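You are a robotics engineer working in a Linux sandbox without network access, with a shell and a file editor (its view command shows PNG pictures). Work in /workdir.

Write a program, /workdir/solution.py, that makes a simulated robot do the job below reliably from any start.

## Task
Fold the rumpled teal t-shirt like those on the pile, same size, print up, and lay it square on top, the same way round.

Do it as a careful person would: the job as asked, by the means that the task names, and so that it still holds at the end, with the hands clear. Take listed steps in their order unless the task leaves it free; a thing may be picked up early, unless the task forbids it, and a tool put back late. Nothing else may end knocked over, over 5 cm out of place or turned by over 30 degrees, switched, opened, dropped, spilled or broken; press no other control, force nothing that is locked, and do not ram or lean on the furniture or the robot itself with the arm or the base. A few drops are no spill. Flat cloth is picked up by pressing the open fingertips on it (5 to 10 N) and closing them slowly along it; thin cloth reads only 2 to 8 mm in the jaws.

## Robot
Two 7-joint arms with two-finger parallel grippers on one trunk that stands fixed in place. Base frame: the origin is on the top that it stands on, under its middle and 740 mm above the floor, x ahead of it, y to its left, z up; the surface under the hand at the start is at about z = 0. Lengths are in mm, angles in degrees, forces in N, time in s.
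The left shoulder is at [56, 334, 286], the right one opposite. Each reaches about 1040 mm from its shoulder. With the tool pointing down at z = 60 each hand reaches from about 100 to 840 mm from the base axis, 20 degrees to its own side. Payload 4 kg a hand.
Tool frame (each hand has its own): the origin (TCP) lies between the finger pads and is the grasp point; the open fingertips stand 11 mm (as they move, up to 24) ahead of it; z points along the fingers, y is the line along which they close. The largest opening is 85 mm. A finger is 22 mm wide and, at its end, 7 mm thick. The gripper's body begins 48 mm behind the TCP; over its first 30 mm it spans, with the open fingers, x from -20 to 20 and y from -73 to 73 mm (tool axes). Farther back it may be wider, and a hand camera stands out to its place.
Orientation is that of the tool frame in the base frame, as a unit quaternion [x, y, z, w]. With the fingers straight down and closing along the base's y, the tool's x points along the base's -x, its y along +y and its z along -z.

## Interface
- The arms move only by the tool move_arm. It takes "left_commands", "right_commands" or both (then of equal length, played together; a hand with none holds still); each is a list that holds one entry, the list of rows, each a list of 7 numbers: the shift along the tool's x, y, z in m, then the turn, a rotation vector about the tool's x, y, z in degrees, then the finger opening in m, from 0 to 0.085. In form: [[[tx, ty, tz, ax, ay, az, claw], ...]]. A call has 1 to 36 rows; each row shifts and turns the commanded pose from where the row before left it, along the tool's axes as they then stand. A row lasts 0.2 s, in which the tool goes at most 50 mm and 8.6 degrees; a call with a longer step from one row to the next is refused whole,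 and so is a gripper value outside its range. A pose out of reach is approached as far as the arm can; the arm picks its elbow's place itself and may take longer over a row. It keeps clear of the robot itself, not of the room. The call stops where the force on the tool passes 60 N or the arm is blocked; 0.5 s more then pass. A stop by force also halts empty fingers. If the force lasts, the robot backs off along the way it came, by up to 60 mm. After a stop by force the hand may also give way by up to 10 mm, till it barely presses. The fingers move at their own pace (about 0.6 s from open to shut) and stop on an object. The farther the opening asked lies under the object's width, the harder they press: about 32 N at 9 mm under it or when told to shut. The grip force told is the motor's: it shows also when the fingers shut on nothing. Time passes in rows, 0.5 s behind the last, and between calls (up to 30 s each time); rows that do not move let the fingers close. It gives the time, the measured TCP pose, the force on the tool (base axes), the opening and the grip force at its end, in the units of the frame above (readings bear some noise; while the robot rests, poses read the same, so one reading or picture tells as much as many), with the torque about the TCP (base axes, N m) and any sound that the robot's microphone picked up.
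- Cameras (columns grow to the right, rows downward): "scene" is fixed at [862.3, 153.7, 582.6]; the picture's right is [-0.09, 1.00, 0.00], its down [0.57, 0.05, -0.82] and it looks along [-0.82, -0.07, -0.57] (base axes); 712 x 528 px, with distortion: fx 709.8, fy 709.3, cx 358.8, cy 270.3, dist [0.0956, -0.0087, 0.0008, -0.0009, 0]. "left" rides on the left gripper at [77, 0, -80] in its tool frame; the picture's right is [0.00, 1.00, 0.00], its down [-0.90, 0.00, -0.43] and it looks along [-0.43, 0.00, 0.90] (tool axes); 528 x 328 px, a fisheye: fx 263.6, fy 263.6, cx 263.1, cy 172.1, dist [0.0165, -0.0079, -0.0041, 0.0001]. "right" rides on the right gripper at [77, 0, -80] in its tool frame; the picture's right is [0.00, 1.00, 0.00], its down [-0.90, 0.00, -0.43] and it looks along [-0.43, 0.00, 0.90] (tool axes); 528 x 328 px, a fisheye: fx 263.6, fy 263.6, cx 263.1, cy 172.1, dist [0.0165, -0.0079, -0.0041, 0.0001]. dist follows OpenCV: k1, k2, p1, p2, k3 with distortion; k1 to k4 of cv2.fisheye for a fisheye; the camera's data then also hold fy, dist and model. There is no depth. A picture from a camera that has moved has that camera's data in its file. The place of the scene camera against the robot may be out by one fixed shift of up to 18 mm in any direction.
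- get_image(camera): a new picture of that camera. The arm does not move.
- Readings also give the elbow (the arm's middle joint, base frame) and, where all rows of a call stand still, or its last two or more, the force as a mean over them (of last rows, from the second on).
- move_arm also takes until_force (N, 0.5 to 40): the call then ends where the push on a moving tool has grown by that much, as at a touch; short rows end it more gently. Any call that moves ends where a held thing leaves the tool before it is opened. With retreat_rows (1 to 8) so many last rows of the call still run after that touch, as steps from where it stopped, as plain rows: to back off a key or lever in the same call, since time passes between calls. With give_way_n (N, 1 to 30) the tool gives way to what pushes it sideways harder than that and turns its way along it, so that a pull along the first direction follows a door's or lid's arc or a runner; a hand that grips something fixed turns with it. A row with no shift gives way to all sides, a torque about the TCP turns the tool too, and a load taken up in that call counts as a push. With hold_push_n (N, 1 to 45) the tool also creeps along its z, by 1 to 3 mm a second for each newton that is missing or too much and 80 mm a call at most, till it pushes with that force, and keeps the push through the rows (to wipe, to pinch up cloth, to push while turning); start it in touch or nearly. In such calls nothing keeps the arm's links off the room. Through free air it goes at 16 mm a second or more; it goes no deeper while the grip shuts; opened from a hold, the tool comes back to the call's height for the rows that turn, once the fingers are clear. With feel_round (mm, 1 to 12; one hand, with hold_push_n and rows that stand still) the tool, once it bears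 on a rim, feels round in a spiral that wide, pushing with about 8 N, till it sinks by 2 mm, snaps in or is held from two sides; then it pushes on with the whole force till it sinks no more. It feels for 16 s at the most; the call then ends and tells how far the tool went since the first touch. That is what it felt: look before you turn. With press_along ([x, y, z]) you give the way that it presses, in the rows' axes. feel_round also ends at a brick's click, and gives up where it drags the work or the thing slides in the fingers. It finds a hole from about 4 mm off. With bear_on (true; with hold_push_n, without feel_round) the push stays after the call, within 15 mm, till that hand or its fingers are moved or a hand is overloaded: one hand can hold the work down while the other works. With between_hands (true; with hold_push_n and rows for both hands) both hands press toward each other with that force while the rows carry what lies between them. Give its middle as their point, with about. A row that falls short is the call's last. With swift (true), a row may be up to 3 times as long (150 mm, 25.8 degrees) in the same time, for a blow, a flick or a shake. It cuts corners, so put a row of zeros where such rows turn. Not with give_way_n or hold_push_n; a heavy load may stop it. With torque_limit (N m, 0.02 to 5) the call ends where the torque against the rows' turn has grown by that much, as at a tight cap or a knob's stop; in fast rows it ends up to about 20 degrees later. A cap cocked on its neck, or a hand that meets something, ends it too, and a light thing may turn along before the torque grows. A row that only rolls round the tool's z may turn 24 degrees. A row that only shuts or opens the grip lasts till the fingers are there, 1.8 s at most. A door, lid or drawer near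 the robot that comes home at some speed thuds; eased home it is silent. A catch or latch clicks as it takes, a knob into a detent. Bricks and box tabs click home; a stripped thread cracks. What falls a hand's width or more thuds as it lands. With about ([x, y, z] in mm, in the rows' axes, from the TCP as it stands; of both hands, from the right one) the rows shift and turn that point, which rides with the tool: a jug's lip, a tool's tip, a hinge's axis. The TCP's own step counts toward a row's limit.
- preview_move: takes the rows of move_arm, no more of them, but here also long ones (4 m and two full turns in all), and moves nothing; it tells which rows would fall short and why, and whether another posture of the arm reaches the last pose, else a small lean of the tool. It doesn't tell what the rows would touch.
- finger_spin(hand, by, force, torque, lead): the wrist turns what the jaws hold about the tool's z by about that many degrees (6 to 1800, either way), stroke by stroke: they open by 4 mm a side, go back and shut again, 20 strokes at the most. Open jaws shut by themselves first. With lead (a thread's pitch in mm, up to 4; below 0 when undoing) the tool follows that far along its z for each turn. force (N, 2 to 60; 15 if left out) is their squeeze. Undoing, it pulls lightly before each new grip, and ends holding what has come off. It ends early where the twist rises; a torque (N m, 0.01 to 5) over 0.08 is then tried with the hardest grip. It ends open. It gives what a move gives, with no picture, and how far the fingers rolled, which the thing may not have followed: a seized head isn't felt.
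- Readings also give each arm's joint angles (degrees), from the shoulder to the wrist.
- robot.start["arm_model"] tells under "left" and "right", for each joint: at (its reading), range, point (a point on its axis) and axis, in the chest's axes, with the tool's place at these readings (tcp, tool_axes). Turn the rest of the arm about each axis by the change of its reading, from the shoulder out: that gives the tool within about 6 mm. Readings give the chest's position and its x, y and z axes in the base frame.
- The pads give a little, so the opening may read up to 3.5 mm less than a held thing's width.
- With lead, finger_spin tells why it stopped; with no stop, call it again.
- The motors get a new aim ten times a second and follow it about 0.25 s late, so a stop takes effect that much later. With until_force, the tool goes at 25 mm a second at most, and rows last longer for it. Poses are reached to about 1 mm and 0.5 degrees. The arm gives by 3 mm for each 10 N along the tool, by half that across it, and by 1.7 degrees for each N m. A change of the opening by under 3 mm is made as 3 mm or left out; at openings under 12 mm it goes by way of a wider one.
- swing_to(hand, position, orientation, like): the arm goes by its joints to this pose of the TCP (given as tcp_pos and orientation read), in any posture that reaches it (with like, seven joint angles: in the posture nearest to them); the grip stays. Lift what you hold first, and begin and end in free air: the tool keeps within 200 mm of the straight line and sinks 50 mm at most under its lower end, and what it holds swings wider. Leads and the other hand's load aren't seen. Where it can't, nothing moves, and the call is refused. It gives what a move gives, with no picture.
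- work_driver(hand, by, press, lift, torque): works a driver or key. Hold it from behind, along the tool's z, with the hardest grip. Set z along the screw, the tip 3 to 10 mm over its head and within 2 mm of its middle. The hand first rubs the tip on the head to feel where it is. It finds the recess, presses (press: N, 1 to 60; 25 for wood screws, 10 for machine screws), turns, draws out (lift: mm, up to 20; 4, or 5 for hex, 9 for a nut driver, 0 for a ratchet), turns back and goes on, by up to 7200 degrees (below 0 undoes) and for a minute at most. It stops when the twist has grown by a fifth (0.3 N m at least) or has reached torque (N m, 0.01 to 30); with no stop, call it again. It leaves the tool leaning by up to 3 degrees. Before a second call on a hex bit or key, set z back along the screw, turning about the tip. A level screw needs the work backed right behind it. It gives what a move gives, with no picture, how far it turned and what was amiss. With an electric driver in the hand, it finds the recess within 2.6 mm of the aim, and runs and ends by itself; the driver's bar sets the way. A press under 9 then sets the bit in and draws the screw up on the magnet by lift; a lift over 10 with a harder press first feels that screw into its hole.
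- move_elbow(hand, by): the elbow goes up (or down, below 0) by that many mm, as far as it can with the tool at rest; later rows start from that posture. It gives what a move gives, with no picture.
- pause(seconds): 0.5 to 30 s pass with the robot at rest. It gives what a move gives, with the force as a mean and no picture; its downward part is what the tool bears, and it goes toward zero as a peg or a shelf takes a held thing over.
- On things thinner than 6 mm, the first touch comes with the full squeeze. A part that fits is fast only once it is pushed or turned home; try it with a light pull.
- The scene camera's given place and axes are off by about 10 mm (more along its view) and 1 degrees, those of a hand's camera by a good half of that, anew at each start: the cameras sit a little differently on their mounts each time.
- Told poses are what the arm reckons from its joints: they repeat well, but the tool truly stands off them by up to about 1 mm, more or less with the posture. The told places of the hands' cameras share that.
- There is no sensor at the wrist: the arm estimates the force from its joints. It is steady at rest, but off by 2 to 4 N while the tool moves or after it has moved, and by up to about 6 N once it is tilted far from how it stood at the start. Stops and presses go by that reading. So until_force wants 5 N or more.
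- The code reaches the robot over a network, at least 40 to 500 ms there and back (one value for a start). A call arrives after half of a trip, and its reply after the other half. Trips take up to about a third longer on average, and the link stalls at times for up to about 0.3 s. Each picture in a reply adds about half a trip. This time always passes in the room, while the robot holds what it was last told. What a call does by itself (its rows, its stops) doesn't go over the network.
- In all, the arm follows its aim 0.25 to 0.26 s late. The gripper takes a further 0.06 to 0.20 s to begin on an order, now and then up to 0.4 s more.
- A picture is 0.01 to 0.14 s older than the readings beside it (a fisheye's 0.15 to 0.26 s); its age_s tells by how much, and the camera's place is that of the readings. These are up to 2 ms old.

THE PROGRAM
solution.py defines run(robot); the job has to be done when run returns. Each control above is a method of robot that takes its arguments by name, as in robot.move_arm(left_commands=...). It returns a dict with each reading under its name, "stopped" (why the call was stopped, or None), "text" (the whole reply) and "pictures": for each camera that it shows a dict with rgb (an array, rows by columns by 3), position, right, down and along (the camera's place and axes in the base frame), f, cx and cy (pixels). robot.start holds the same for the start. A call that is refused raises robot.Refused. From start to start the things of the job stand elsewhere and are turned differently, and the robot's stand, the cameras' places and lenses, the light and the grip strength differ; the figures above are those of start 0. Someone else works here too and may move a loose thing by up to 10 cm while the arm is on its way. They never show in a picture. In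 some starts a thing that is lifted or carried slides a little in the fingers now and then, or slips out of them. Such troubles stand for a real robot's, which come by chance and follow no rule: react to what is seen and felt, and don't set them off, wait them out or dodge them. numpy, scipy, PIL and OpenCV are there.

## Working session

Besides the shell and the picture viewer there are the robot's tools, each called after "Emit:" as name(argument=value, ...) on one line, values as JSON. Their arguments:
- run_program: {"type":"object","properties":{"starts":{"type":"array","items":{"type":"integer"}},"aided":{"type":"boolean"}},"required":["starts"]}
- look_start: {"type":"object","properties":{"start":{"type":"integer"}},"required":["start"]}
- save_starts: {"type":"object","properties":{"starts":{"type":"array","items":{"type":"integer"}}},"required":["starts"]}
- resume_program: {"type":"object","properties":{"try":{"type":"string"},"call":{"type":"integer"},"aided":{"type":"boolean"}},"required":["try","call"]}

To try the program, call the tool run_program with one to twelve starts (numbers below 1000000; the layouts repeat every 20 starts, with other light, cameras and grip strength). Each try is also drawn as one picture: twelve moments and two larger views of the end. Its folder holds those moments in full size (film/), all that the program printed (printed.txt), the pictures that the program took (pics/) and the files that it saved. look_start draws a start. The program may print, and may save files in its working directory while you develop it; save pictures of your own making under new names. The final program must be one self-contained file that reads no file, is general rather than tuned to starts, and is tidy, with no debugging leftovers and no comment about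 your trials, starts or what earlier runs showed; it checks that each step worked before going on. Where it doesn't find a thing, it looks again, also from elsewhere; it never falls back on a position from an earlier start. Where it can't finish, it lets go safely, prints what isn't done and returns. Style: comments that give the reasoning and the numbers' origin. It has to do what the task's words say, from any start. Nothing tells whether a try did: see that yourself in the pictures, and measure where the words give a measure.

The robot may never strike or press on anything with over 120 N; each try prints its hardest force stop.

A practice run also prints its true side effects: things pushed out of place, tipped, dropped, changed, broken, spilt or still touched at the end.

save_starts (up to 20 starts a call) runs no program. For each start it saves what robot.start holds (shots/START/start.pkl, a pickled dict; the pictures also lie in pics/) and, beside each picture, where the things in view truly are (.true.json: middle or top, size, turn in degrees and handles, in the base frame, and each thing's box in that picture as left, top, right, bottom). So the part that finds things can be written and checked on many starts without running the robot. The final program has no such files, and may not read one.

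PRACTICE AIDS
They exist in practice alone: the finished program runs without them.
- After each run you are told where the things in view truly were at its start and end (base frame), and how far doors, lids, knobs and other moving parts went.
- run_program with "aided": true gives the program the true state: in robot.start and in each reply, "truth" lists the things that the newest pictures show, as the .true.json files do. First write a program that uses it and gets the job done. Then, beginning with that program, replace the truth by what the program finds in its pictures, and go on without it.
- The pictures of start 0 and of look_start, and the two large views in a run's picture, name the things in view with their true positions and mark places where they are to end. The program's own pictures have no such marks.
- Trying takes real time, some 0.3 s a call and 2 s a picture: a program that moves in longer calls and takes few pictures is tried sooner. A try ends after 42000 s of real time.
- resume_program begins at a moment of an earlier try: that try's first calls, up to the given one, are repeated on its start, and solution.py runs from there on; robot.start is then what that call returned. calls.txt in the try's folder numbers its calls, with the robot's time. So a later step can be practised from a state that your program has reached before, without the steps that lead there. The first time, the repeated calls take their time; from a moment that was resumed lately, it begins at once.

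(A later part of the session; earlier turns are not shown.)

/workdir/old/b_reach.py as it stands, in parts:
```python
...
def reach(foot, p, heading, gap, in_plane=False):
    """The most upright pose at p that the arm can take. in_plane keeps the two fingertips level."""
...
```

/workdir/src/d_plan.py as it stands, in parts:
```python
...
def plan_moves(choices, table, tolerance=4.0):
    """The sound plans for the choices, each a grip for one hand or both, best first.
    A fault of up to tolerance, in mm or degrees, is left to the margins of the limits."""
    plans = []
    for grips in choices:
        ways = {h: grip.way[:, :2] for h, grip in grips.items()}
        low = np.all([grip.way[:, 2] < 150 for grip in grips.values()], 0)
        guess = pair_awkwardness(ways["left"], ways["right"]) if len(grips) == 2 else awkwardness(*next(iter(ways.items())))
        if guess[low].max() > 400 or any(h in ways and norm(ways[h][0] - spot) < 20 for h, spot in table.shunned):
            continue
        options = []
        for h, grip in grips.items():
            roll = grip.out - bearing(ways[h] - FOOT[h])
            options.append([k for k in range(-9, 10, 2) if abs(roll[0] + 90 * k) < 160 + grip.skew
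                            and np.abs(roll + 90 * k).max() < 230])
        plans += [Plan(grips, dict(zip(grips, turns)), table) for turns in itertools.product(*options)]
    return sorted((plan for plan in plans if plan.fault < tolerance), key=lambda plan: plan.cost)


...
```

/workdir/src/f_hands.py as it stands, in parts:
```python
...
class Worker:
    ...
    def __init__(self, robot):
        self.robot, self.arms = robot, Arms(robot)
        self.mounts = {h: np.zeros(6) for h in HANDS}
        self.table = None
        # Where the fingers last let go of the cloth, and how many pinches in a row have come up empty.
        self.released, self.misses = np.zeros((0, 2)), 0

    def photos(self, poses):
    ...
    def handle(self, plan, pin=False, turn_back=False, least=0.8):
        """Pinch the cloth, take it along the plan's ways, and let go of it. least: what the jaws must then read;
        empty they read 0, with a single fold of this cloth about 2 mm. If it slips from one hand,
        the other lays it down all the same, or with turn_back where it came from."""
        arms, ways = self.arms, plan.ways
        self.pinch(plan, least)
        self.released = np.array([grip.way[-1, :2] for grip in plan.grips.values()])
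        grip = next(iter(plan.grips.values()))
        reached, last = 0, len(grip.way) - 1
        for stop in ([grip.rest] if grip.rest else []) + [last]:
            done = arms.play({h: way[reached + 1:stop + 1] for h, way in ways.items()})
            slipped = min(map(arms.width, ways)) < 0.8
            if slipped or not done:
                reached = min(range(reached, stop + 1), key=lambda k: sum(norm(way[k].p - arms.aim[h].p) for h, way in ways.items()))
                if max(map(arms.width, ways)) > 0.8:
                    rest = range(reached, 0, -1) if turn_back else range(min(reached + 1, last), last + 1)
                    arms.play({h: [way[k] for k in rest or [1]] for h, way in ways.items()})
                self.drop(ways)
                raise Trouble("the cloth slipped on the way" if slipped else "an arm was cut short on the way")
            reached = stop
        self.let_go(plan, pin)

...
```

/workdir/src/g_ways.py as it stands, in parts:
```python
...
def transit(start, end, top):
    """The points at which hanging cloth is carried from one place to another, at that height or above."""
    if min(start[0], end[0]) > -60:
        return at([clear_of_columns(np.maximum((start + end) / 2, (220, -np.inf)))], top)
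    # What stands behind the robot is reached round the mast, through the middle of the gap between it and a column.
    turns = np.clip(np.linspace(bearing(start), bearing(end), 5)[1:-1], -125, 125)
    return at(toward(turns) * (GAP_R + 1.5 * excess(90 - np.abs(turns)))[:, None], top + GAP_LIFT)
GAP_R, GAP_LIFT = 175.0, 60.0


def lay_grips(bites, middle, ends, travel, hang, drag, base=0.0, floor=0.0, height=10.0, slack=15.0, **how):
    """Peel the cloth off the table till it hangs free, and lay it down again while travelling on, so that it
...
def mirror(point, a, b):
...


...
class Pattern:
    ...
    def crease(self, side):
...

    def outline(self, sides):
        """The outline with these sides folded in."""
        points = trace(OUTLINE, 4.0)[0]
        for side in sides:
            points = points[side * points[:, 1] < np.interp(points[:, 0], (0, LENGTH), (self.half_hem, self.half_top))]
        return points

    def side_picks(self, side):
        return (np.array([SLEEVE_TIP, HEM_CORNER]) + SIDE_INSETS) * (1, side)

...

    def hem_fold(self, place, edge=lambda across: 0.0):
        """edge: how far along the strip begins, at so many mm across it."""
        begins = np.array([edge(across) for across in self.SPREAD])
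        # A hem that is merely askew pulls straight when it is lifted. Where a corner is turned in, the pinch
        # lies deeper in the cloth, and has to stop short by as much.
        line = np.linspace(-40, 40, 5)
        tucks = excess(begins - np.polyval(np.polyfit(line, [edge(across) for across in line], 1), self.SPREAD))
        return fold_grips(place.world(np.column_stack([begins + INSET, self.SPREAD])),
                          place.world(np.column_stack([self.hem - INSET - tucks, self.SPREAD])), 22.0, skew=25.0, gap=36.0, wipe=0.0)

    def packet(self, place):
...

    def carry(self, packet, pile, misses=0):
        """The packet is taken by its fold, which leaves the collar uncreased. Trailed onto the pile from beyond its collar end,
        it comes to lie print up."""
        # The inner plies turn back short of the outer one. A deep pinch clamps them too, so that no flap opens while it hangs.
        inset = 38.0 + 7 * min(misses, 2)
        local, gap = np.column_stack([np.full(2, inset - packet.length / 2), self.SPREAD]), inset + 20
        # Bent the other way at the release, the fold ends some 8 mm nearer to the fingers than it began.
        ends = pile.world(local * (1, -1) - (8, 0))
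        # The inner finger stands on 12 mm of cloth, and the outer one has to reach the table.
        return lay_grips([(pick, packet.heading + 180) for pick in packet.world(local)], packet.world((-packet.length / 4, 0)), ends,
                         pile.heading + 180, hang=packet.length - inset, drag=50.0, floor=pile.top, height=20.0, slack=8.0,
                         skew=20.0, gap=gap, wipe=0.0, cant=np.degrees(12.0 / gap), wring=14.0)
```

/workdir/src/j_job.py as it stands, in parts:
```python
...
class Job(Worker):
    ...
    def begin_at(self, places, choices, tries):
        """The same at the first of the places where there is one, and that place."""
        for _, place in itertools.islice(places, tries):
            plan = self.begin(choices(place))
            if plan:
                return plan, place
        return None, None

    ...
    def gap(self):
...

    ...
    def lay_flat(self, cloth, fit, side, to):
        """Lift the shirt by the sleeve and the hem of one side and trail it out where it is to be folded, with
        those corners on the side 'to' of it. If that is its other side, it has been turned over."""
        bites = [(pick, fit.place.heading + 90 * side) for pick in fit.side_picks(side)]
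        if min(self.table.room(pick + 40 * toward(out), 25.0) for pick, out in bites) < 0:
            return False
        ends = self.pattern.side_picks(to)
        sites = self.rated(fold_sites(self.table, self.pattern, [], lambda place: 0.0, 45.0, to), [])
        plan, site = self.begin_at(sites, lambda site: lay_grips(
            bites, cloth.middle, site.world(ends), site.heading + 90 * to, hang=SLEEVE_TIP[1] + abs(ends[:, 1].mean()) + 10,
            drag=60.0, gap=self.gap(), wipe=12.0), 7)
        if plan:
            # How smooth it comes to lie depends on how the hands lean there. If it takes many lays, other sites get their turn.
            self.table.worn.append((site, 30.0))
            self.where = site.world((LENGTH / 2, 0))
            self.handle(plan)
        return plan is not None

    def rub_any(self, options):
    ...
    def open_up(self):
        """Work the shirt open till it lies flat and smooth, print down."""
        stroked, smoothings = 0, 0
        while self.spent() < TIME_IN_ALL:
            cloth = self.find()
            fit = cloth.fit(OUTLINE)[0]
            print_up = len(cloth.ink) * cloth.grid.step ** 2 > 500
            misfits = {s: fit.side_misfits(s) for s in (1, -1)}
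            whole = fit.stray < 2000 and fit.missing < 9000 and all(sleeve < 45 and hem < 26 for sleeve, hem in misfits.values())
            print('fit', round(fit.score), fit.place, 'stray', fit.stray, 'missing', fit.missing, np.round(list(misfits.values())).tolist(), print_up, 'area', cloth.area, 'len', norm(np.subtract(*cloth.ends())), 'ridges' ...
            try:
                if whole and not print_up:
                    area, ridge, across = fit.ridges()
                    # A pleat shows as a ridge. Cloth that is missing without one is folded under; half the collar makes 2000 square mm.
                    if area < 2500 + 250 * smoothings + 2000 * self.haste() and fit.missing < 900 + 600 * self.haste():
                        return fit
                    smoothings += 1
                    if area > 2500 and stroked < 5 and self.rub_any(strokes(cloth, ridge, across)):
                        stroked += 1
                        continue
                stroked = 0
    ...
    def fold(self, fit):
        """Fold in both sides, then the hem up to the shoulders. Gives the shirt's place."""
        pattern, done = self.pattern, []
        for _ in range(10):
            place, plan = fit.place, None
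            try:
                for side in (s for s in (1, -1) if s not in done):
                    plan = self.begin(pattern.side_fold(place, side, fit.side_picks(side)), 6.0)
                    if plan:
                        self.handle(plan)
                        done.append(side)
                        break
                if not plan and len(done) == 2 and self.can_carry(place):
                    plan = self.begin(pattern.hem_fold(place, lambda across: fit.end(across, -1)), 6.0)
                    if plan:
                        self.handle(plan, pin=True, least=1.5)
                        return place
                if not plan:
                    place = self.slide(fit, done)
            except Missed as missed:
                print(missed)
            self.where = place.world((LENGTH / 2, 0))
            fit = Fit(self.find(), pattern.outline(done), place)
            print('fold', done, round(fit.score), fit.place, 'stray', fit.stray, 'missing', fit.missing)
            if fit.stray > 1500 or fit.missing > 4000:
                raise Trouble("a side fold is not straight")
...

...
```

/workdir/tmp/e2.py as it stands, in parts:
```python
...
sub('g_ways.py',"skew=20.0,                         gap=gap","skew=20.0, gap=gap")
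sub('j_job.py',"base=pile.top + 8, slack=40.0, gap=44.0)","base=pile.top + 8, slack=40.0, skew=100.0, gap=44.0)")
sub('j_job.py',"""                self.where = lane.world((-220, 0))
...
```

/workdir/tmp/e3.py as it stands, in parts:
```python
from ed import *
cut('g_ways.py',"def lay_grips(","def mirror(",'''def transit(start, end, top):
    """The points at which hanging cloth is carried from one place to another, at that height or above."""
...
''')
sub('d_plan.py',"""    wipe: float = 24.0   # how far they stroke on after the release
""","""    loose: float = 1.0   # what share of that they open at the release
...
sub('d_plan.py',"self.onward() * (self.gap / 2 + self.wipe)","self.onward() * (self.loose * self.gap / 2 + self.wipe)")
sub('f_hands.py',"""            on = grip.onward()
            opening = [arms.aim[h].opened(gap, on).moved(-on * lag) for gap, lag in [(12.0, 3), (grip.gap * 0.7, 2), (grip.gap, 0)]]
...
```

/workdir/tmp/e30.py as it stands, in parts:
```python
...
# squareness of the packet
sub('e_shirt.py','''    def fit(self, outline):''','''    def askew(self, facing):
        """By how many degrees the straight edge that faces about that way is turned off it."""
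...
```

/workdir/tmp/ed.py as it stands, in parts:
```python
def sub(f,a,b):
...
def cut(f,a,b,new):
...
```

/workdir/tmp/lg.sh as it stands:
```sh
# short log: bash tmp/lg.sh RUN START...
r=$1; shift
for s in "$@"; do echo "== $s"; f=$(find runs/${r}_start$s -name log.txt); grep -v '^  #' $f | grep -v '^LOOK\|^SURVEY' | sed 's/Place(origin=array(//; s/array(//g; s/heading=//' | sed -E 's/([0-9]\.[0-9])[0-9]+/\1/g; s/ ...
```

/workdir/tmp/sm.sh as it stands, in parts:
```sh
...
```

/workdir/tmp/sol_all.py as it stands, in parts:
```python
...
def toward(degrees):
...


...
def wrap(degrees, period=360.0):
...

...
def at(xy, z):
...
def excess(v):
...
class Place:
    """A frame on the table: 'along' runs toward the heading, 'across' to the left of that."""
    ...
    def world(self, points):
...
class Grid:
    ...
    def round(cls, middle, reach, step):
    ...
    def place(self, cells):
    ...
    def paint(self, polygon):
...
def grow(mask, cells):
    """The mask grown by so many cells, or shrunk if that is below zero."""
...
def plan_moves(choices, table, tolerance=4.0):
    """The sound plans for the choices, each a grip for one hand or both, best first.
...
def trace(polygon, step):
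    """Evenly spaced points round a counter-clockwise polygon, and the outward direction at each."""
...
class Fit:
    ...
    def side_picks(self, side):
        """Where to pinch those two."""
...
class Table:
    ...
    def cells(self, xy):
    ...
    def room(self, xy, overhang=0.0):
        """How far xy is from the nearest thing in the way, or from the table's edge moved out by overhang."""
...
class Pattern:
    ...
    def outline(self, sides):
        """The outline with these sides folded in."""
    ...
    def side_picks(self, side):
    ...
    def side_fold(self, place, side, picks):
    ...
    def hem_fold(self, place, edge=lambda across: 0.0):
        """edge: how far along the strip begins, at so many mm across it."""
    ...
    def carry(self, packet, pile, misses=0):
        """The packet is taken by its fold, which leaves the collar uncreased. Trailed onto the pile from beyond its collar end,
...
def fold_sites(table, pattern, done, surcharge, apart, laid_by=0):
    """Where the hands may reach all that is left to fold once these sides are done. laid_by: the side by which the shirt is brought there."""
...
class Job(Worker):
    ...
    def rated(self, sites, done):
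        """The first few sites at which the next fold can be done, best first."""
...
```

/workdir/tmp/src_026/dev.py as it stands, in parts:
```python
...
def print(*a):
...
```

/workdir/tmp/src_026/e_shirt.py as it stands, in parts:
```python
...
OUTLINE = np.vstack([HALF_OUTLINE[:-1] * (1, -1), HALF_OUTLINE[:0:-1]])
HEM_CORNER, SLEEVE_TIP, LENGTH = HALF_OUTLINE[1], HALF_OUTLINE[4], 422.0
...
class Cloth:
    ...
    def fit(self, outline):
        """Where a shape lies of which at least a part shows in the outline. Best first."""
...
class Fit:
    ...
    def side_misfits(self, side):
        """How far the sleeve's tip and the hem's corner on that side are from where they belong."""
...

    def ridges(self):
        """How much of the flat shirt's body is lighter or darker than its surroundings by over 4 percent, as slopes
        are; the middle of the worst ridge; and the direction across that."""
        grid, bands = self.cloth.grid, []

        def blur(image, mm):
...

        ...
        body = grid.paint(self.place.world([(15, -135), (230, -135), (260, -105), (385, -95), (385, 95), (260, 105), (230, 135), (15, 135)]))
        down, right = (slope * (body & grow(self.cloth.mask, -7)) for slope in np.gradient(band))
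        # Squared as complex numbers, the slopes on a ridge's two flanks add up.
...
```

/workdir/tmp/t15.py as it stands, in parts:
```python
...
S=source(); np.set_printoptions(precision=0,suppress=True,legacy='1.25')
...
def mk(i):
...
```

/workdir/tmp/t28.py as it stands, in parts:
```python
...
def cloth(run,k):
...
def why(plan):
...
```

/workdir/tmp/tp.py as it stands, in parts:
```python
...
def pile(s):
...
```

View /workdir/tmp/a.png

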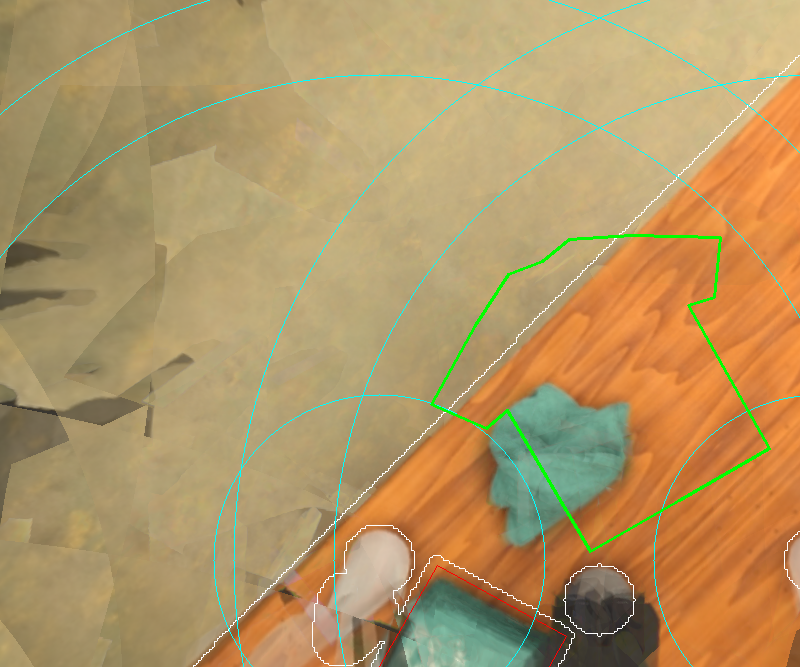

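```bash
cd /workdir/tmp && python3 - <<'EOF'
from ed import *
sub('d_plan.py',"grip.way[:, 2] < 150","grip.way[:, 2] < 50")
EOF
export OMP_NUM_THREADS=1 && time python3 t34.py; cat t30.py; python3 t30.py 18
```

```text
Box(origin=array([-82., 192.]), heading=-119.05460357666016, length=221.0, width=185.0, top=58.0)
(20, 67, 0, 175, 0, 0.4, 14, (150, -120, 30))  cost 10 fault 4 [-3, -3] r:hit@10=4 | l8:[  2. -11.]-33 l-1:[13.  3.]-30 r8:[-41. -22.]-57 r-1:[-4. 17.]-31
(20, 67, 0, 175, 0, 0.4, 40, (150, -120, 30))  cost 8 fault 3 [-3, -3] r:hit@10=3 | l8:[  3. -11.]-33 l-1:[13.  1.]-30 r8:[-40. -22.]-61 r-1:[-3. 16.]-31
(20, 67, 0, 175, 0, 1, 14, (150, -120, 30))  cost 23 fault 8 [-3, -3] r:hit@10=8 | l8:[  5. -12.]-29 l-1:[15.  7.]-29 r8:[-32. -22.]-45 r-1:[ 4. 24.]-30
(20, 67, 0, 175, 0, 1, 40, (150, -120, 30))  cost 14 fault 5 [-3, -3] r:hit@17=5 | l8:[  7. -13.]-31 l-1:[14.  7.]-28 r8:[-36. -22.]-68 r-1:[ 7. 25.]-14
(30, 67, 0, 175, 0, 0.4, 14, (150, -120, 30))  cost 19 fault 6 [-3, -3] r:hit@10=6 | l8:[ -0. -16.]-38 l-1:[13.  4.]-31 r8:[-50. -23.]-75 r-1:[-4. 21.]-31
(30, 67, 0, 175, 0, 0.4, 40, (150, -120, 30))  cost 18 fault 6 [-3, -3] r:hit@10=6 | l8:[ -1. -16.]-38 l-1:[13.  3.]-31 r8:[-48. -23.]-74 r-1:[-3. 20.]-31
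(30, 67, 0, 175, 0, 1, 14, (150, -120, 30))  cost 26 fault 7 [-3, -3] r:hit@17=7 | l8:[ -1. -16.]-39 l-1:[14.  8.]-30 r8:[-53. -22.]-78 r-1:[ 4. 24.]-27
(30, 67, 0, 175, 0, 1, 40, (150, -120, 30))  cost 25 fault 7 [-3, -3] r:hit@17=7 | l8:[ -3. -15.]-40 l-1:[15.  6.]-30 r8:[-51. -21.]-78 r-1:[ 5. 24.]-24
(40, 67, 0, 175, 0, 0.4, 14, (150, -120, 30))  cost 57 fault 16 [-3, -3] l:hit@10=5 r:hit@10=16 | l8:[ -5. -22.]-44 l-1:[15.  8.]-32 r8:[-52. -26.]-75 r-1:[-3. 22.]-30
(40, 67, 0, 175, 0, 0.4, 40, (150, -120, 30))  cost 52 fault 16 [-3, -3] l:hit@10=3 r:hit@10=16 | l8:[ -4. -25.]-45 l-1:[15.  7.]-32 r8:[-52. -26.]-76 r-1:[-4. 22.]-30
(40, 67, 0, 175, 0, 1, 14, (150, -120, 30))  cost 62 fault 16 [-3, -3] l:hit@10=4 r:hit@10=16 | l8:[ -3. -24.]-44 l-1:[14.  9.]-31 r8:[-52. -26.]-75 r-1:[ 4. 24.]-27
(40, 67, 0, 175, 0, 1, 40, (150, -120, 30))  cost 60 fault 16 [-3, -3] l:hit@10=4 r:hit@10=16 | l8:[ -3. -24.]-44 l-1:[17.  8.]-30 r8:[-51. -26.]-75 r-1:[ 4. 24.]-26
(50, 67, 0, 175, 0, 0.4, 14, (150, -120, 30))  cost 193 fault 29 [-3, -1] l:roll@11=8 r:hit@10=29 | l8:[ -4. -31.]-70 l-1:[ 16. -26.]-17 r8:[-52. -26.]86 r-1:[-15.  27.]163
(50, 67, 0, 175, 0, 0.4, 40, (150, -120, 30))  cost 187 fault 32 [-1, -3] r:hit@10=8 l:hit@10=32 | r8:[-20. -17.]108 r-1:[-2.  8.]149 l8:[-53. -21.]-89 l-1:[-23.  28.]-32
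(50, 67, 0, 175, 0, 1, 14, (150, -120, 30))  cost 182 fault 29 [-3, -3] l:hit@10=12 r:hit@10=29 | l8:[ -7. -26.]-44 l-1:[16. 12.]-33 r8:[-53. -29.]-62 r-1:[ 4. 25.]-27
(50, 67, 0, 175, 0, 1, 40, (150, -120, 30))  cost 180 fault 29 [-3, -3] l:hit@10=12 r:hit@10=29 | l8:[ -7. -26.]-45 l-1:[16. 12.]-33 r8:[-53. -29.]-62 r-1:[ 4. 25.]-27
(30, 67, 0, 150, 0, 1, 14, (150, -120, 30))  cost 24 fault 7 [-3, -3] r:hit@17=7 | l8:[ -2. -16.]-37 l-1:[14.  8.]-29 r8:[-50. -24.]-76 r-1:[ 3. 24.]-33
(30, 67, 0, 200, 0, 1, 14, (150, -120, 30))  cost 28 fault 7 [-3, -3] r:hit@10=7 | l8:[  4. -18.]-34 l-1:[14.  8.]-30 r8:[-51. -21.]-75 r-1:[ 5. 24.]-24
import sys; sys.path.insert(0,'/workdir/tmp')
from t28 import *
def one(a):
    i,side=a; j=mk(i); T=j.table; out=''; P=j.pattern
    for c,site in j.rated(S.fold_sites(T,P,[],lambda p:0.,45.,side),[]):
        best=lambda ch:min((p.cost for p in S.plan_moves(ch,T)),default=np.inf)
        o=site.world(S.trace(S.OUTLINE,15.)[0]); cur=site.world(np.array([S.SLEEVE_TIP+(-30,45),S.SLEEVE_TIP+(-90,20),S.HEM_CORNER+(-25,50)])*(1,-side))
        out+=f'{i} to{side} c{c:.0f} {site.origin} h{site.heading:.0f} things {T.from_things[T.cells(o)].min():.0f} edge {T.from_edge[T.cells(o)].min():.0f} cur {T.from_things[T.cells(cur)].min():.0f} sides {[round(best(P.side_fold(site,s,site.world(P.side_picks(s)))),1) for s in (1,-1)]} hem {best(P.hem_fold(site)):.1f} carry {best(P.carry(P.packet(site),T.pile)):.1f}\n'
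    return out
print(''.join(Pool(2).map(one,[(int(a),s) for a in sys.argv[1:] for s in (1,-1)],1)))
18 to1 c497 [ 364. -448.] h96 things 77 edge 38 cur 370 sides [0.4, 0.0] hem inf carry inf
18 to1 c509 [ 332. -416.] h96 things 54 edge 38 cur 370 sides [1.7, 0.0] hem 8.0 carry inf
18 to1 c518 [ 316. -464.] h90 things 48 edge 75 cur 370 sides [1.2, 0.0] hem inf carry inf
18 to1 c531 [ 284. -336.] h66 things 50 edge -8 cur 364 sides [2.0, 0.7] hem 0.3 carry inf
18 to1 c577 [ 300. -384.] h78 things 39 edge 29 cur 370 sides [12.5, 0.1] hem 1.8 carry inf
18 to1 c578 [ 204. -288.] h354 things 85 edge 38 cur 133 sides [0.1, 10.1] hem 3.1 carry inf
18 to1 c592 [ 588. -352.] h150 things 80 edge 40 cur 370 sides [11.0, 0.0] hem 5.0 carry inf
18 to-1 c562 [188. -64.] h312 things 65 edge 47 cur 285 sides [0.0, 0.2] hem 1.4 carry inf
18 to-1 c578 [ 204. -288.] h354 things 85 edge 38 cur 163 sides [0.1, 10.1] hem 3.1 carry inf
18 to-1 c580 [236. -96.] h312 things 80 edge 36 cur 325 sides [0.0, 0.1] hem 1.8 carry inf
18 to-1 c580 [140. -48.] h318 things 54 edge 38 cur 229 sides [0.0, 0.4] hem 1.4 carry inf
18 to-1 c580 [ 572. -304.] h156 things 63 edge 38 cur 136 sides [4.7, 0.0] hem 2.2 carry inf
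18 to-1 c595 [ 588. -352.] h150 things 80 edge 40 cur 142 sides [11.0, 0.0] hem 5.0 carry inf
18 to-1 c864 [ 588. -400.] h144 things 84 edge 38 cur 139 sides [inf, 0.0] hem inf carry inf

real	0m14.037s
user	0m25.901s
sys	0m0.188s
```

```bash
cd /workdir/tmp && python3 - <<'EOF'
from ed import *
sub('g_ways.py',"""    return at(toward(turns) * (GAP_R + 1.5 * excess(90 - np.abs(turns)))[:, None], top + GAP_LIFT)
GAP_R, GAP_LIFT = 175.0, 60.0
""","""    return at(toward(turns) * (175 + 1.5 * excess(90 - np.abs(turns)))[:, None], top)
""")
cut('g_ways.py',"        # The inner finger stands on 12 mm of cloth, and the outer one",None,
"""        # Among the robot's posts there is no room for a long run-up, or for opening the jaws wide.
        drag, loose, wring = (22.0, 0.45, 30.0) if pile.origin[0] < 60 else (50.0, 1.0, 14.0)
        # The inner finger stands on 12 mm of cloth, and the outer one has to reach the table.
        return lay_grips([(pick, packet.heading + 180) for pick in packet.world(local)], packet.world((-packet.length / 4, 0)), ends,
                         pile.heading + 180, hang=packet.length - inset, drag=drag, floor=pile.top, height=20.0, slack=8.0,
                         skew=20.0, gap=gap, loose=loose, wipe=0.0, cant=np.degrees(12.0 / gap), wring=wring)
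""")
EOF
export OMP_NUM_THREADS=1 && time python3 t30.py 18; python3 - <<'EOF'
import pickle,numpy as np
P=pickle.load(open('/workdir/tmp/piles.pkl','rb'))
for i in range(20): print(i,np.round(P[i]['origin']),round(P[i]['heading']),end=' | ')
EOF
```

```text
18 to1 c291 [ 284. -336.] h66 things 50 edge -8 cur 364 sides [2.0, 0.7] hem 0.3 carry 9.8
18 to1 c333 [ 332. -416.] h96 things 54 edge 38 cur 370 sides [1.7, 0.0] hem 8.0 carry 12.7
18 to1 c348 [ 300. -384.] h78 things 39 edge 29 cur 370 sides [12.5, 0.1] hem 1.8 carry 10.1
18 to1 c382 [ 204. -288.] h354 things 85 edge 38 cur 133 sides [0.1, 10.1] hem 3.1 carry 14.2
18 to1 c384 [ 588. -352.] h150 things 80 edge 40 cur 370 sides [11.0, 0.0] hem 5.0 carry 10.3
18 to1 c497 [ 364. -448.] h96 things 77 edge 38 cur 370 sides [0.4, 0.0] hem inf carry 15.8
18 to1 c518 [ 316. -464.] h90 things 48 edge 75 cur 370 sides [1.2, 0.0] hem inf carry inf
18 to-1 c356 [ 572. -304.] h156 things 63 edge 38 cur 136 sides [4.7, 0.0] hem 2.2 carry 10.6
18 to-1 c382 [ 204. -288.] h354 things 85 edge 38 cur 163 sides [0.1, 10.1] hem 3.1 carry 14.2
18 to-1 c387 [ 588. -352.] h150 things 80 edge 40 cur 142 sides [11.0, 0.0] hem 5.0 carry 10.3
18 to-1 c415 [188. -64.] h312 things 65 edge 47 cur 285 sides [0.0, 0.2] hem 1.4 carry 23.9
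18 to-1 c418 [236. -96.] h312 things 80 edge 36 cur 325 sides [0.0, 0.1] hem 1.8 carry 21.3
18 to-1 c454 [140. -48.] h318 things 54 edge 38 cur 229 sides [0.0, 0.4] hem 1.4 carry 27.7
18 to-1 c864 [ 588. -400.] h144 things 84 edge 38 cur 139 sides [inf, 0.0] hem inf carry 13.1

0 [344. 419.] 167 | 1 [537. 290.] 128 | 2 [363. 129.] 153 | 3 [599. 192.] 134 | 4 [606. 277.] 120 | 5 [528. 161.] 118 | 6 [548. 282.] 137 | 7 [647. 319.] 146 | 8 [589. 336.] 116 | 9 [593. 295.] 129 | 10 [633. 257.] 162 | 11 [619. 350.] 126 | 12 [662. 351.] 136 | 13 [337. 139.] -164 | 14 [507. 338.] 145 | 15 [274. 184.] 148 | 16 [503. 333.] 149 | 17 [377. 376.] -180 | 18 [-82. 192.] -119 | 19 [644. 325.] 156 | 
real	1m13.536s
user	2m15.212s
sys	0m0.381s
```

```bash
cd /workdir/tmp && export OMP_NUM_THREADS=1 && python3 t31.py 15 450,490,310 && bash sm.sh 026 55 | cut -c1-2500
```

```text
== 55 find: ‘runs/026_start55’: No such file or directory
```

View /workdir/tmp/a.png

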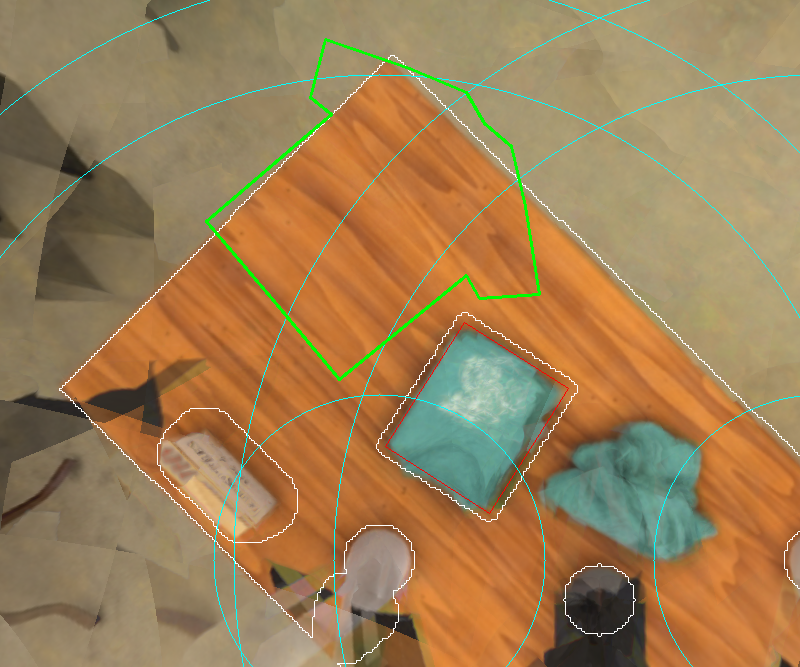

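```bash
cd /workdir && bash tmp/sm.sh 026 55 | cut -c1-2500; cat tmp/om.py; cd tmp; export OMP_NUM_THREADS=1; cat > t35.py <<'EOF'
import sys; sys.path.insert(0,'/workdir/tmp')
from t28 import *
def one(a):
    i,side,tuck=a; j=mk(i); T=j.table; out=''; P=j.pattern; done=[side] if tuck else []
    for c,site in j.rated(S.fold_sites(T,P,done,lambda p:0.,45.,side),done):
        best=lambda ch:min((p.cost for p in S.plan_moves(ch,T)),default=np.inf)
        o=site.world(S.trace(P.outline(done),15.)[0]); cur=site.world(np.array([S.SLEEVE_TIP+(-30,45),S.SLEEVE_TIP+(-90,20),S.HEM_CORNER+(-25,50)])*(1,-side))
        out+=f'{i} to{side} tuck{tuck} c{c:.0f} {site.origin} h{site.heading:.0f} things {T.from_things[T.cells(o)].min():.0f} edge {T.from_edge[T.cells(o)].min():.0f} cur {T.from_things[T.cells(cur)].min():.0f} sides {[round(best(P.side_fold(site,s,site.world(P.side_picks(s)))),1) for s in (1,-1) if s not in done]} hem {best(P.hem_fold(site)):.1f} carry {best(P.carry(P.packet(site),T.pile)):.1f}\n'
    return out
print(''.join(Pool(2).map(one,[(int(a),s,t) for a in sys.argv[1:] for t in (0,1) for s in (1,-1)],1)))
EOF
time python3 t35.py 15 2
```

```text
== 55 f270 >draw_out@40 f278 >spread@58 f595 >draw_out@76 f419 >spread@94 f974 >draw_out@112 f289 >spread@130 f626 >draw_out@148 f328 >spread@166 f414 >lay_flat@184 f584 >draw_out@202 f421 >spread@220 f821 >draw_out@238 f389 >spread@256 f364 >draw_out@274 f407 >spread@292 f806 >draw_out@310 f372 >spread@328 a pinch came up short f385 >spread@344 f621 >draw_out@362 a pinch came up short f658 >draw_out@378 f317 >spread@396 f537 >draw_out@414 f242 >spread@432 f723 >draw_out@450 f277 >spread@468 f725 >draw_out@486 f290 >spread@504 f765 >draw_out@522 f315 >spread@540 f730 >draw_out@558 a pinch came up short f771 >draw_out@574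 f297 >spread@592 f827 >draw_out@610 f325 >spread@628 f633 >lay_flat@646 fit 1036 s100 m6316 R5452 >stroke@664 fit 1030 s132 m5724 R2812 >stroke@681 fit 1006 s344 m6364 R3328 >stroke@698 fit 966 s476 m5760 R1876 >lay_flat@715 fit 1041 s1056 m4980 R9160 >stroke@733 fit 1059 s0 m6896 R7796 >stroke@750 fit 927 s176 m9476 R7116 >lay_flat@767 CAPPED 
# montage of the looks: python3 tmp/om.py RUN SIZE start[:a-b] ...
import sys,glob,cv2,numpy as np
run=sys.argv[1]; size=int(sys.argv[2]); ims=[]; rows=[]
cols=max(1,1900//size)
for a in sys.argv[3:]:
    s,_,rg=a.partition(':'); fs=sorted(glob.glob(f'/workdir/runs/{run}_start{s}/o[0-9][0-9].png'))
    if rg:
        want=set()
        for part in rg.split(','):
            lo,_,hi=part.partition('-'); want|=set(range(int(lo),int(hi or lo)+1))
        fs=[f for f in fs if int(f[-6:-4]) in want]
    for f in fs:
        im=cv2.resize(cv2.imread(f),(size,size),interpolation=cv2.INTER_AREA if size<440 else cv2.INTER_CUBIC); cv2.putText(im,f'{s}:{f[-6:-4]}',(3,16),0,0.55,(0,255,255),2); ims.append(im)
cols=min(cols,len(ims))
while len(ims)%cols: ims.append(np.zeros_like(ims[0]))
cv2.imwrite('/workdir/tmp/a.png',np.vstack([np.hstack(ims[i:i+cols]) for i in range(0,len(ims),cols)]))
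15 to1 tuck0 c1472 [412. 448.] h306 things -25 edge -38 cur -42 sides [inf, 0.9] hem 0.7 carry 0.3
15 to1 tuck0 c1540 [332. 272.] h60 things -12 edge -51 cur 84 sides [2.1, 0.0] hem inf carry inf
15 to1 tuck0 c1793 [380. 480.] h312 things -13 edge -38 cur -51 sides [inf, 1.4] hem 0.8 carry 0.4
15 to1 tuck0 c1819 [460. 464.] h300 things 0 edge -55 cur -44 sides [inf, 0.9] hem 1.4 carry 0.4
15 to1 tuck0 c1865 [332. 464.] h318 things -28 edge -27 cur -50 sides [inf, 11.9] hem 0.5 carry 0.3
15 to1 tuck0 c1898 [540. 112.] h108 things -59 edge -22 cur 319 sides [inf, 1.9] hem 0.9 carry 17.4
15 to1 tuck0 c1939 [284. 304.] h54 things -13 edge -43 cur 25 sides [17.2, inf] hem inf carry 11.5
15 to-1 tuck0 c1229 [396. 448.] h306 things -34 edge -26 cur 260 sides [inf, 1.9] hem 0.6 carry 0.3
15 to-1 tuck0 c1376 [428. 480.] h300 things -29 edge -21 cur 304 sides [inf, 3.7] hem 1.6 carry 0.4
15 to-1 tuck0 c1766 [444. 432.] h300 things -25 edge -66 cur 321 sides [inf, 0.6] hem 0.7 carry 0.3
15 to-1 tuck0 c1797 [476. 480.] h294 things -19 edge -49 cur 363 sides [inf, 3.7] hem 2.3 carry 0.6
15 to-1 tuck0 c1952 [316. 288.] h48 things -14 edge -51 cur -4 sides [2.3, inf] hem inf carry 8.3
15 to-1 tuck0 c1954 [268. 320.] h48 things -17 edge -40 cur 0 sides [18.9, inf] hem inf carry 8.2
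15 to-1 tuck0 c2135 [316. 288.] h30 things -44 edge -48 cur 16 sides [6.9, inf] hem inf carry 3.2
15 to1 tuck1 c342 [412. 480.] h318 things 34 edge -12 cur 8 sides [2.3] hem 1.0 carry 0.7
15 to1 tuck1 c411 [364. 480.] h324 things 21 edge 19 cur -3 sides [2.5] hem 0.8 carry 0.6
15 to1 tuck1 c420 [316. 496.] h336 things 29 edge -2 cur 4 sides [5.0] hem 1.3 carry 1.0
15 to1 tuck1 c452 [444. 512.] h318 things 63 edge -13 cur 18 sides [4.1] hem 2.0 carry 1.3
15 to1 tuck1 c506 [396. 528.] h324 things 50 edge -7 cur -0 sides [5.0] hem 2.0 carry 1.4
15 to1 tuck1 c622 [412. 576.] h318 things 41 edge -10 cur -2 sides [7.1] hem 5.5 carry 2.3
15 to1 tuck1 c792 [588. 176.] h138 things -1 edge 28 cur 288 sides [18.7] hem 0.4 carry 21.3
15 to-1 tuck1 c584 [604. 176.] h108 things 4 edge -14 cur 0 sides [0.6] hem 2.8 carry 13.5
15 to-1 tuck1 c607 [604. 224.] h114 things 12 edge -15 cur 4 sides [2.3] hem 3.1 carry 13.9
15 to-1 tuck1 c644 [604. 272.] h120 things 29 edge -12 cur 10 sides [1.6] hem 3.4 carry 15.6
15 to-1 tuck1 c677 [668. 224.] h120 things 60 edge -23 cur 3 sides [0.8] hem 2.8 carry 15.9
15 to-1 tuck1 c678 [668. 272.] h126 things 67 edge -18 cur 8 sides [1.4] hem 3.2 carry 15.3
15 to-1 tuck1 c708 [636. 304.] h126 things 33 edge -18 cur 21 sides [1.7] hem 3.8 carry 15.2
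2 to1 tuck0 c452 [ 332. -416.] h102 things 12 edge 28 cur 152 sides [1.1, 0.0] hem 6.8 carry 3.0
2 to1 tuck0 c563 [ 284. -400.] h96 things 8 edge 44 cur 142 sides [3.4, 0.1] hem 5.0 carry 3.5
2 to1 tuck0 c747 [ 300. -448.] h96 things 17 edge 28 cur 184 sides [0.9, 0.0] hem inf carry 4.8
2 to1 tuck0 c798 [ 268. -480.] h90 things 0 edge 24 cur 232 sides [1.0, 0.0] hem inf carry inf
2 to1 tuck0 c800 [ 140. -224.] h354 things 16 edge -24 cur 47 sides [0.0, 2.1] hem inf carry 8.1
2 to1 tuck0 c813 [ 364. -448.] h108 things 13 edge 32 cur 149 sides [1.4, 0.0] hem 13.0 carry 38.5
2 to1 tuck0 c855 [ 140. -384.] h342 things 40 edge -16 cur 157 sides [1.0, inf] hem 3.6 carry 1.6
2 to-1 tuck0 c364 [124. -96.] h330 things 26 edge 20 cur 3 sides [0.0, 0.8] hem 3.9 carry 4.0
2 to-1 tuck0 c503 [124. -48.] h324 things 10 edge 20 cur 2 sides [11.1, 0.2] hem 4.0 carry 4.8
2 to-1 tuck0 c540 [ 316. -224.] h258 things 18 edge 48 cur 248 sides [0.1, 0.7] hem 3.1 carry 9.8
2 to-1 tuck0 c558 [ 508. -176.] h180 things 5 edge 32 cur 168 sides [1.7, 0.9] hem 2.1 carry 3.2
2 to-1 tuck0 c578 [ 364. -224.] h252 things 23 edge 32 cur 288 sides [0.4, 1.7] hem 2.7 carry 11.3
2 to-1 tuck0 c675 [ 284. -256.] h264 things 8 edge 44 cur 247 sides [0.1, 0.6] hem 8.1 carry 18.5
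2 to-1 tuck0 c807 [ 332. -272.] h252 things 33 edge 64 cur 318 sides [0.6, 0.6] hem inf carry inf
2 to1 tuck1 c254 [ 284. -416.] h96 things 23 edge 44 cur 152 sides [0.1] hem 6.1 carry 4.6
2 to1 tuck1 c297 [ 332. -416.] h102 things 12 edge 28 cur 152 sides [0.0] hem 6.8 carry 3.0
2 to1 tuck1 c365 [ 140. -112.] h0 things 9 edge -20 cur 6 sides [0.4] hem 10.5 carry 16.9
2 to1 tuck1 c521 [ 284. -464.] h96 things 66 edge 44 cur 185 sides [0.0] hem inf carry 50.4
2 to1 tuck1 c538 [ 252. -496.] h90 things 52 edge 40 cur 236 sides [0.0] hem inf carry 8.0
2 to1 tuck1 c570 [ 220. -528.] h84 things 40 edge 40 cur 291 sides [0.1] hem inf carry 11.2
2 to1 tuck1 c578 [ 284. -528.] h96 things 61 edge 44 cur 236 sides [0.0] hem inf carry inf
2 to-1 tuck1 c215 [ 124. -112.] h330 things 47 edge 20 cur 10 sides [0.0] hem 4.5 carry 5.8
2 to-1 tuck1 c252 [108. -64.] h324 things 28 edge 36 cur -2 sides [0.6] hem 4.2 carry 6.1
2 to-1 tuck1 c312 [ 124. -112.] h312 things 55 edge 24 cur 18 sides [0.1] hem 4.2 carry 9.1
2 to-1 tuck1 c314 [ 108. -160.] h330 things 33 edge 36 cur 24 sides [0.0] hem 9.4 carry 10.3
2 to-1 tuck1 c319 [  76. -128.] h324 things 35 edge 68 cur 24 sides [0.1] hem 5.9 carry 10.4
2 to-1 tuck1 c365 [ 140. -160.] h300 things 15 edge 32 cur 69 sides [0.1] hem 5.5 carry 14.3
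2 to-1 tuck1 c535 [ 124. -208.] h342 things 9 edge -0 cur 4 sides [0.0] hem inf carry 7.9

real	4m30.379s
user	7m52.358s
sys	0m0.623s
```

```bash
cd /workdir/tmp && python3 - <<'EOF'
from ed import *
cut('g_ways.py','    def outline(self, sides):','    def side_picks(self, side):',
'''    def beyond(self, points, side):
        return side * points[:, 1] > np.interp(points[:, 0], (0, LENGTH), (self.half_hem, self.half_top))

    def outline(self, sides):
        """The outline with these sides folded in."""
        points = trace(OUTLINE, 4.0)[0]
        for side in sides:
            points = points[~self.beyond(points, side)]
        return points

    def flap(self, side):
        """What that side covers once it is folded in."""
        points = self.outline([])
        return np.array([mirror(point, *self.crease(side)) for point in points[self.beyond(points, side)]])

''')
sub('g_ways.py','''    def hem_fold(self, place, edge''','''    def lay(self, bites, middle, site, to, tuck, gap):
        """Trail the shirt out by a sleeve and a hem corner, which end on the side 'to' of the site.
        With tuck, that side never comes down beyond its crease: the hands turn back and fold it in."""
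        ends = self.side_picks(to)
        hang, travel = SLEEVE_TIP[1] + abs(ends[:, 1].mean()) + 10, site.heading + 90 * to
        if not tuck:
            return lay_grips(bites, middle, site.world(ends), travel, hang, drag=60.0, gap=gap, wipe=12.0)
        # They turn 130 mm up. The cloth then slants down at about 50 degrees, and so lags 60 mm behind.
        lays = lay_grips(bites, middle, site.world(ends) + 60 * toward(travel), travel, hang, drag=100.0, gap=gap)
        return [{h: replace(grip, way=np.vstack([grip.way[:-2], fold[h].way[5:]]), out=np.pad(grip.out, (0, 4), "edge")) for h, grip in lay.items()}
                for lay, fold in zip(lays, self.side_fold(site, to, site.world(ends)))]

    def hem_fold(self, place, edge''')
sub('f_hands.py','''        # Where the fingers last let go of the cloth, and how many pinches in a row have come up empty.
        self.released, self.misses = np.zeros((0, 2)), 0
''','''        # Where the fingers last let go of the cloth, the side that they left folded in as they laid it out,
        # and how many pinches in a row have come up empty.
        self.released, self.tucked, self.misses = np.zeros((0, 2)), [], 0
''')
sub('f_hands.py','''        self.released = np.array([grip.way[-1, :2] for grip in plan.grips.values()])
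''','''        self.released, self.tucked = np.array([grip.way[-1, :2] for grip in plan.grips.values()]), []
''')
cut('j_job.py','        ends = self.pattern.side_picks(to)','        if plan:\n            # How smooth',
'''        # A site that costs over 1000 is a hand's width short of room or reach. With one side folded in, the shirt needs 160 mm less.
        for tucked in ([], [to]):
            sites = self.rated(fold_sites(self.table, self.pattern, tucked, lambda place: 0.0, 45.0, to), tucked)
            if sites and sites[0][0] < 1000:
                break
        plan, site = self.begin_at(sites, lambda site: self.pattern.lay(bites, cloth.middle, site, to, bool(tucked), self.gap()), 7)
''')
sub('j_job.py','''            self.where = site.world((LENGTH / 2, 0))
            self.handle(plan)
''','''            self.where = site.world((LENGTH / 2, 0))
            self.handle(plan)
            self.tucked = tucked
''')
sub('j_job.py','''            fit = cloth.fit(OUTLINE)[0]
''','''            fit, flaps = cloth.fit(self.pattern.outline(self.tucked))[0], [self.pattern.flap(s) for s in self.tucked]
''')
sub('j_job.py',"misfits = {s: fit.side_misfits(s) for s in (1, -1)}","misfits = {s: fit.side_misfits(s) for s in (1, -1) if s not in self.tucked}")
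sub('j_job.py',"fit.ridges()[0] if fit.score > 900","fit.ridges(flaps)[0] if fit.score > 800")
sub('j_job.py',"area, ridge, across = fit.ridges()","area, ridge, across = fit.ridges(flaps)")
sub('j_job.py',"pattern, done = self.pattern, []","pattern, done = self.pattern, list(self.tucked)")
sub('e_shirt.py','''    def ridges(self):
        """How much of the flat shirt's body is lighter or darker than its surroundings by over 4 percent, as slopes
        are; the middle of the worst ridge; and the direction across that."""''','''    def ridges(self, flaps):
        """How much of the flat shirt's body, beside those flaps, is lighter or darker than its surroundings by over
        4 percent, as slopes are; the middle of the worst ridge; and the direction across that."""''')
sub('e_shirt.py','''        down, right = (slope''','''        for flap in flaps:
            body &= ~grow(grid.paint(self.place.world(flap)), round(22 / grid.step))
        down, right = (slope''')
EOF
cat > t36.py <<'EOF'
# replay recorded looks with tucked lays
import sys; sys.path.insert(0,'/workdir/tmp')
from t28 import *
lay,run=int(sys.argv[1]),sys.argv[2]; j=mk(lay)
def sites(to): return j.rated(S.fold_sites(j.table,j.pattern,[to],lambda p:0.,45.,to),[to])
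def one(k):
    c=cloth(run,k); fit=c.fit(S.OUTLINE)[0]; up=len(c.ink)*4>500; out=f'{k} fit {fit.score:.0f} up {up}'
    for s in (1,-1):
        m=fit.side_misfits(s)
        if fit.score<330 or m.max()>52: continue
        bites=[(p,fit.place.heading+90*s) for p in fit.side_picks(s)]
        out+=f'\n  side {s} picks {bites[0][0]} {bites[1][0]} out {S.wrap(bites[0][1]):.0f} room {[round(float(j.table.room(p+40*S.toward(o),25.))) for p,o in bites]}'
        for to in (1,-1):
            for cst,site in SS[to][:2]:
                pl=sorted(S.plan_moves(j.pattern.lay(bites,c.middle,site,to,True,32.),j.table,1e9),key=lambda p:p.fault)
                out+=f'\n    to{to} {site.origin} h{site.heading:.0f} '+(f'cost {pl[0].cost:.0f} fault {pl[0].fault:.0f}'+why(pl[0]) if pl else 'none')
    return out
import os
f=f'/workdir/tmp/sites{lay}.pkl'
if not os.path.exists(f): pickle.dump([[(c,vars(s)) for c,s in r] for r in [sites(1),sites(-1)]],open(f,'wb'))
SS={to:[(c,S.Place(**s)) for c,s in r] for to,r in zip((1,-1),pickle.load(open(f,'rb')))}
print('\n'.join(Pool(2).map(one,[int(k) for k in sys.argv[3:]],1)))
EOF
export OMP_NUM_THREADS=1; time python3 t36.py 15 026_start55 3 5 7 9 12 16 19 24 26 28 30 33 35 36; python3 om.py 026 310 55:3,5,7,9,12,16,19,24,26,28,30,33
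```

```text
3 fit 595 up True
  side -1 picks [459. 511.] [659. 345.] out 65 room [98, 77]
    to1 [412. 480.] h318 cost 61 fault 9 r:far@1=9
    to1 [364. 480.] h324 cost 64 fault 9 r:far@1=9
    to-1 [604. 176.] h108 cost 52 fault 16 l:bend@8=16 r:far@1=5
    to-1 [604. 224.] h114 cost 79 fault 21 l:bend@8=21 r:far@1=5
5 fit 974 up False
  side 1 picks [561. 559.] [263. 439.] out 93 room [2, 44]
    to1 [412. 480.] h318 none
    to1 [364. 480.] h324 none
    to-1 [604. 176.] h108 cost 45 fault 16 l:bend@8=16
    to-1 [604. 224.] h114 cost 76 fault 21 l:bend@8=21
7 fit 626 up True
  side -1 picks [445. 539.] [649. 367.] out 66 room [89, 69]
    to1 [412. 480.] h318 none
    to1 [364. 480.] h324 none
    to-1 [604. 176.] h108 cost 55 fault 16 l:bend@8=16 r:far@1=6
    to-1 [604. 224.] h114 cost 83 fault 21 l:bend@8=21 r:far@1=6
9 fit 414 up True
  side 1 picks [581. 455.] [283. 421.] out 72 room [56, 84]
    to1 [412. 480.] h318 cost 49 fault 10 r:far@1=9
    to1 [364. 480.] h324 cost 48 fault 10 r:far@1=9
    to-1 [604. 176.] h108 cost 51 fault 16 l:bend@8=16
    to-1 [604. 224.] h114 cost 75 fault 21 l:bend@8=21
12 fit 821 up True
  side -1 picks [717. 399.] [565. 105.] out -7 room [10, 30]
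    to1 [412. 480.] h318 none
    to1 [364. 480.] h324 none
    to-1 [604. 176.] h108 cost 34 fault 16 l:bend@8=16
    to-1 [604. 224.] h114 cost 63 fault 21 l:bend@8=21
16 fit 806 up True
  side 1 picks [557. 125.] [727. 401.] out -45 room [42, 27]
    to1 [412. 480.] h318 cost 6 fault 4 r:far@12=4
    to1 [364. 480.] h324 cost 6 fault 4 r:far@12=4
    to-1 [604. 176.] h108 none
    to-1 [604. 224.] h114 none
  side -1 picks [267. 427.] [543. 587.] out 135 room [47, 22]
    to1 [412. 480.] h318 cost 15 fault 4 r:far@12=4
    to1 [364. 480.] h324 cost 14 fault 4 r:far@12=4
    to-1 [604. 176.] h108 none
    to-1 [604. 224.] h114 none
19 fit 621 up False
  side -1 picks [695. 401.] [557. 101.] out -0 room [21, 36]
    to1 [412. 480.] h318 none
    to1 [364. 480.] h324 none
    to-1 [604. 176.] h108 cost 34 fault 16 l:bend@8=16
    to-1 [604. 224.] h114 cost 61 fault 21 l:bend@8=21
24 fit 723 up False
26 fit 725 up False
  side -1 picks [685. 429.] [579. 125.] out 1 room [9, 36]
    to1 [412. 480.] h318 none
    to1 [364. 480.] h324 none
    to-1 [604. 176.] h108 cost 34 fault 16 l:bend@8=16
    to-1 [604. 224.] h114 cost 61 fault 21 l:bend@8=21
28 fit 765 up False
  side -1 picks [443. 535.] [665. 313.] out 62 room [92, 94]
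    to1 [412. 480.] h318 none
    to1 [364. 480.] h324 none
    to-1 [604. 176.] h108 cost 46 fault 16 l:bend@8=16 r:far@1=4
    to-1 [604. 224.] h114 cost 74 fault 21 l:bend@8=21 r:far@1=4
30 fit 730 up True
  side 1 picks [567. 551.] [271. 433.] out 91 room [5, 56]
    to1 [412. 480.] h318 none
    to1 [364. 480.] h324 none
    to-1 [604. 176.] h108 cost 55 fault 16 l:bend@8=16
    to-1 [604. 224.] h114 cost 76 fault 21 l:bend@8=21
33 fit 827 up False
  side -1 picks [417. 555.] [661. 355.] out 67 room [98, 69]
    to1 [412. 480.] h318 none
    to1 [364. 480.] h324 none
    to-1 [604. 176.] h108 cost 54 fault 16 l:bend@8=16 r:far@1=6
    to-1 [604. 224.] h114 cost 83 fault 21 l:bend@8=21 r:far@1=6
35 fit 633 up False
  side 1 picks [679. 195.] [533. 495.] out 11 room [24, 62]
    to1 [412. 480.] h318 cost 7 fault 4 r:far@12=4
    to1 [364. 480.] h324 cost 7 fault 4 r:far@12=4
    to-1 [604. 176.] h108 none
    to-1 [604. 224.] h114 none
36 fit 1036 up False
  side 1 picks [553.  98.] [733. 334.] out -55 room [25, 63]
    to1 [412. 480.] h318 cost 6 fault 4 r:far@12=4
    to1 [364. 480.] h324 cost 6 fault 4 r:far@12=4
    to-1 [604. 176.] h108 none
    to-1 [604. 224.] h114 none
  side -1 picks [305. 468.] [577. 546.] out 125 room [47, 19]
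    to1 [412. 480.] h318 cost 15 fault 4 r:far@12=4
    to1 [364. 480.] h324 cost 16 fault 4 r:far@12=4
    to-1 [604. 176.] h108 cost 198 fault 20 l:bend@8=16 r:far@1=19
    to-1 [604. 224.] h114 cost 226 fault 21 l:bend@8=21 r:far@1=19
real	1m10.050s
user	1m22.163s
sys	0m0.265s
```

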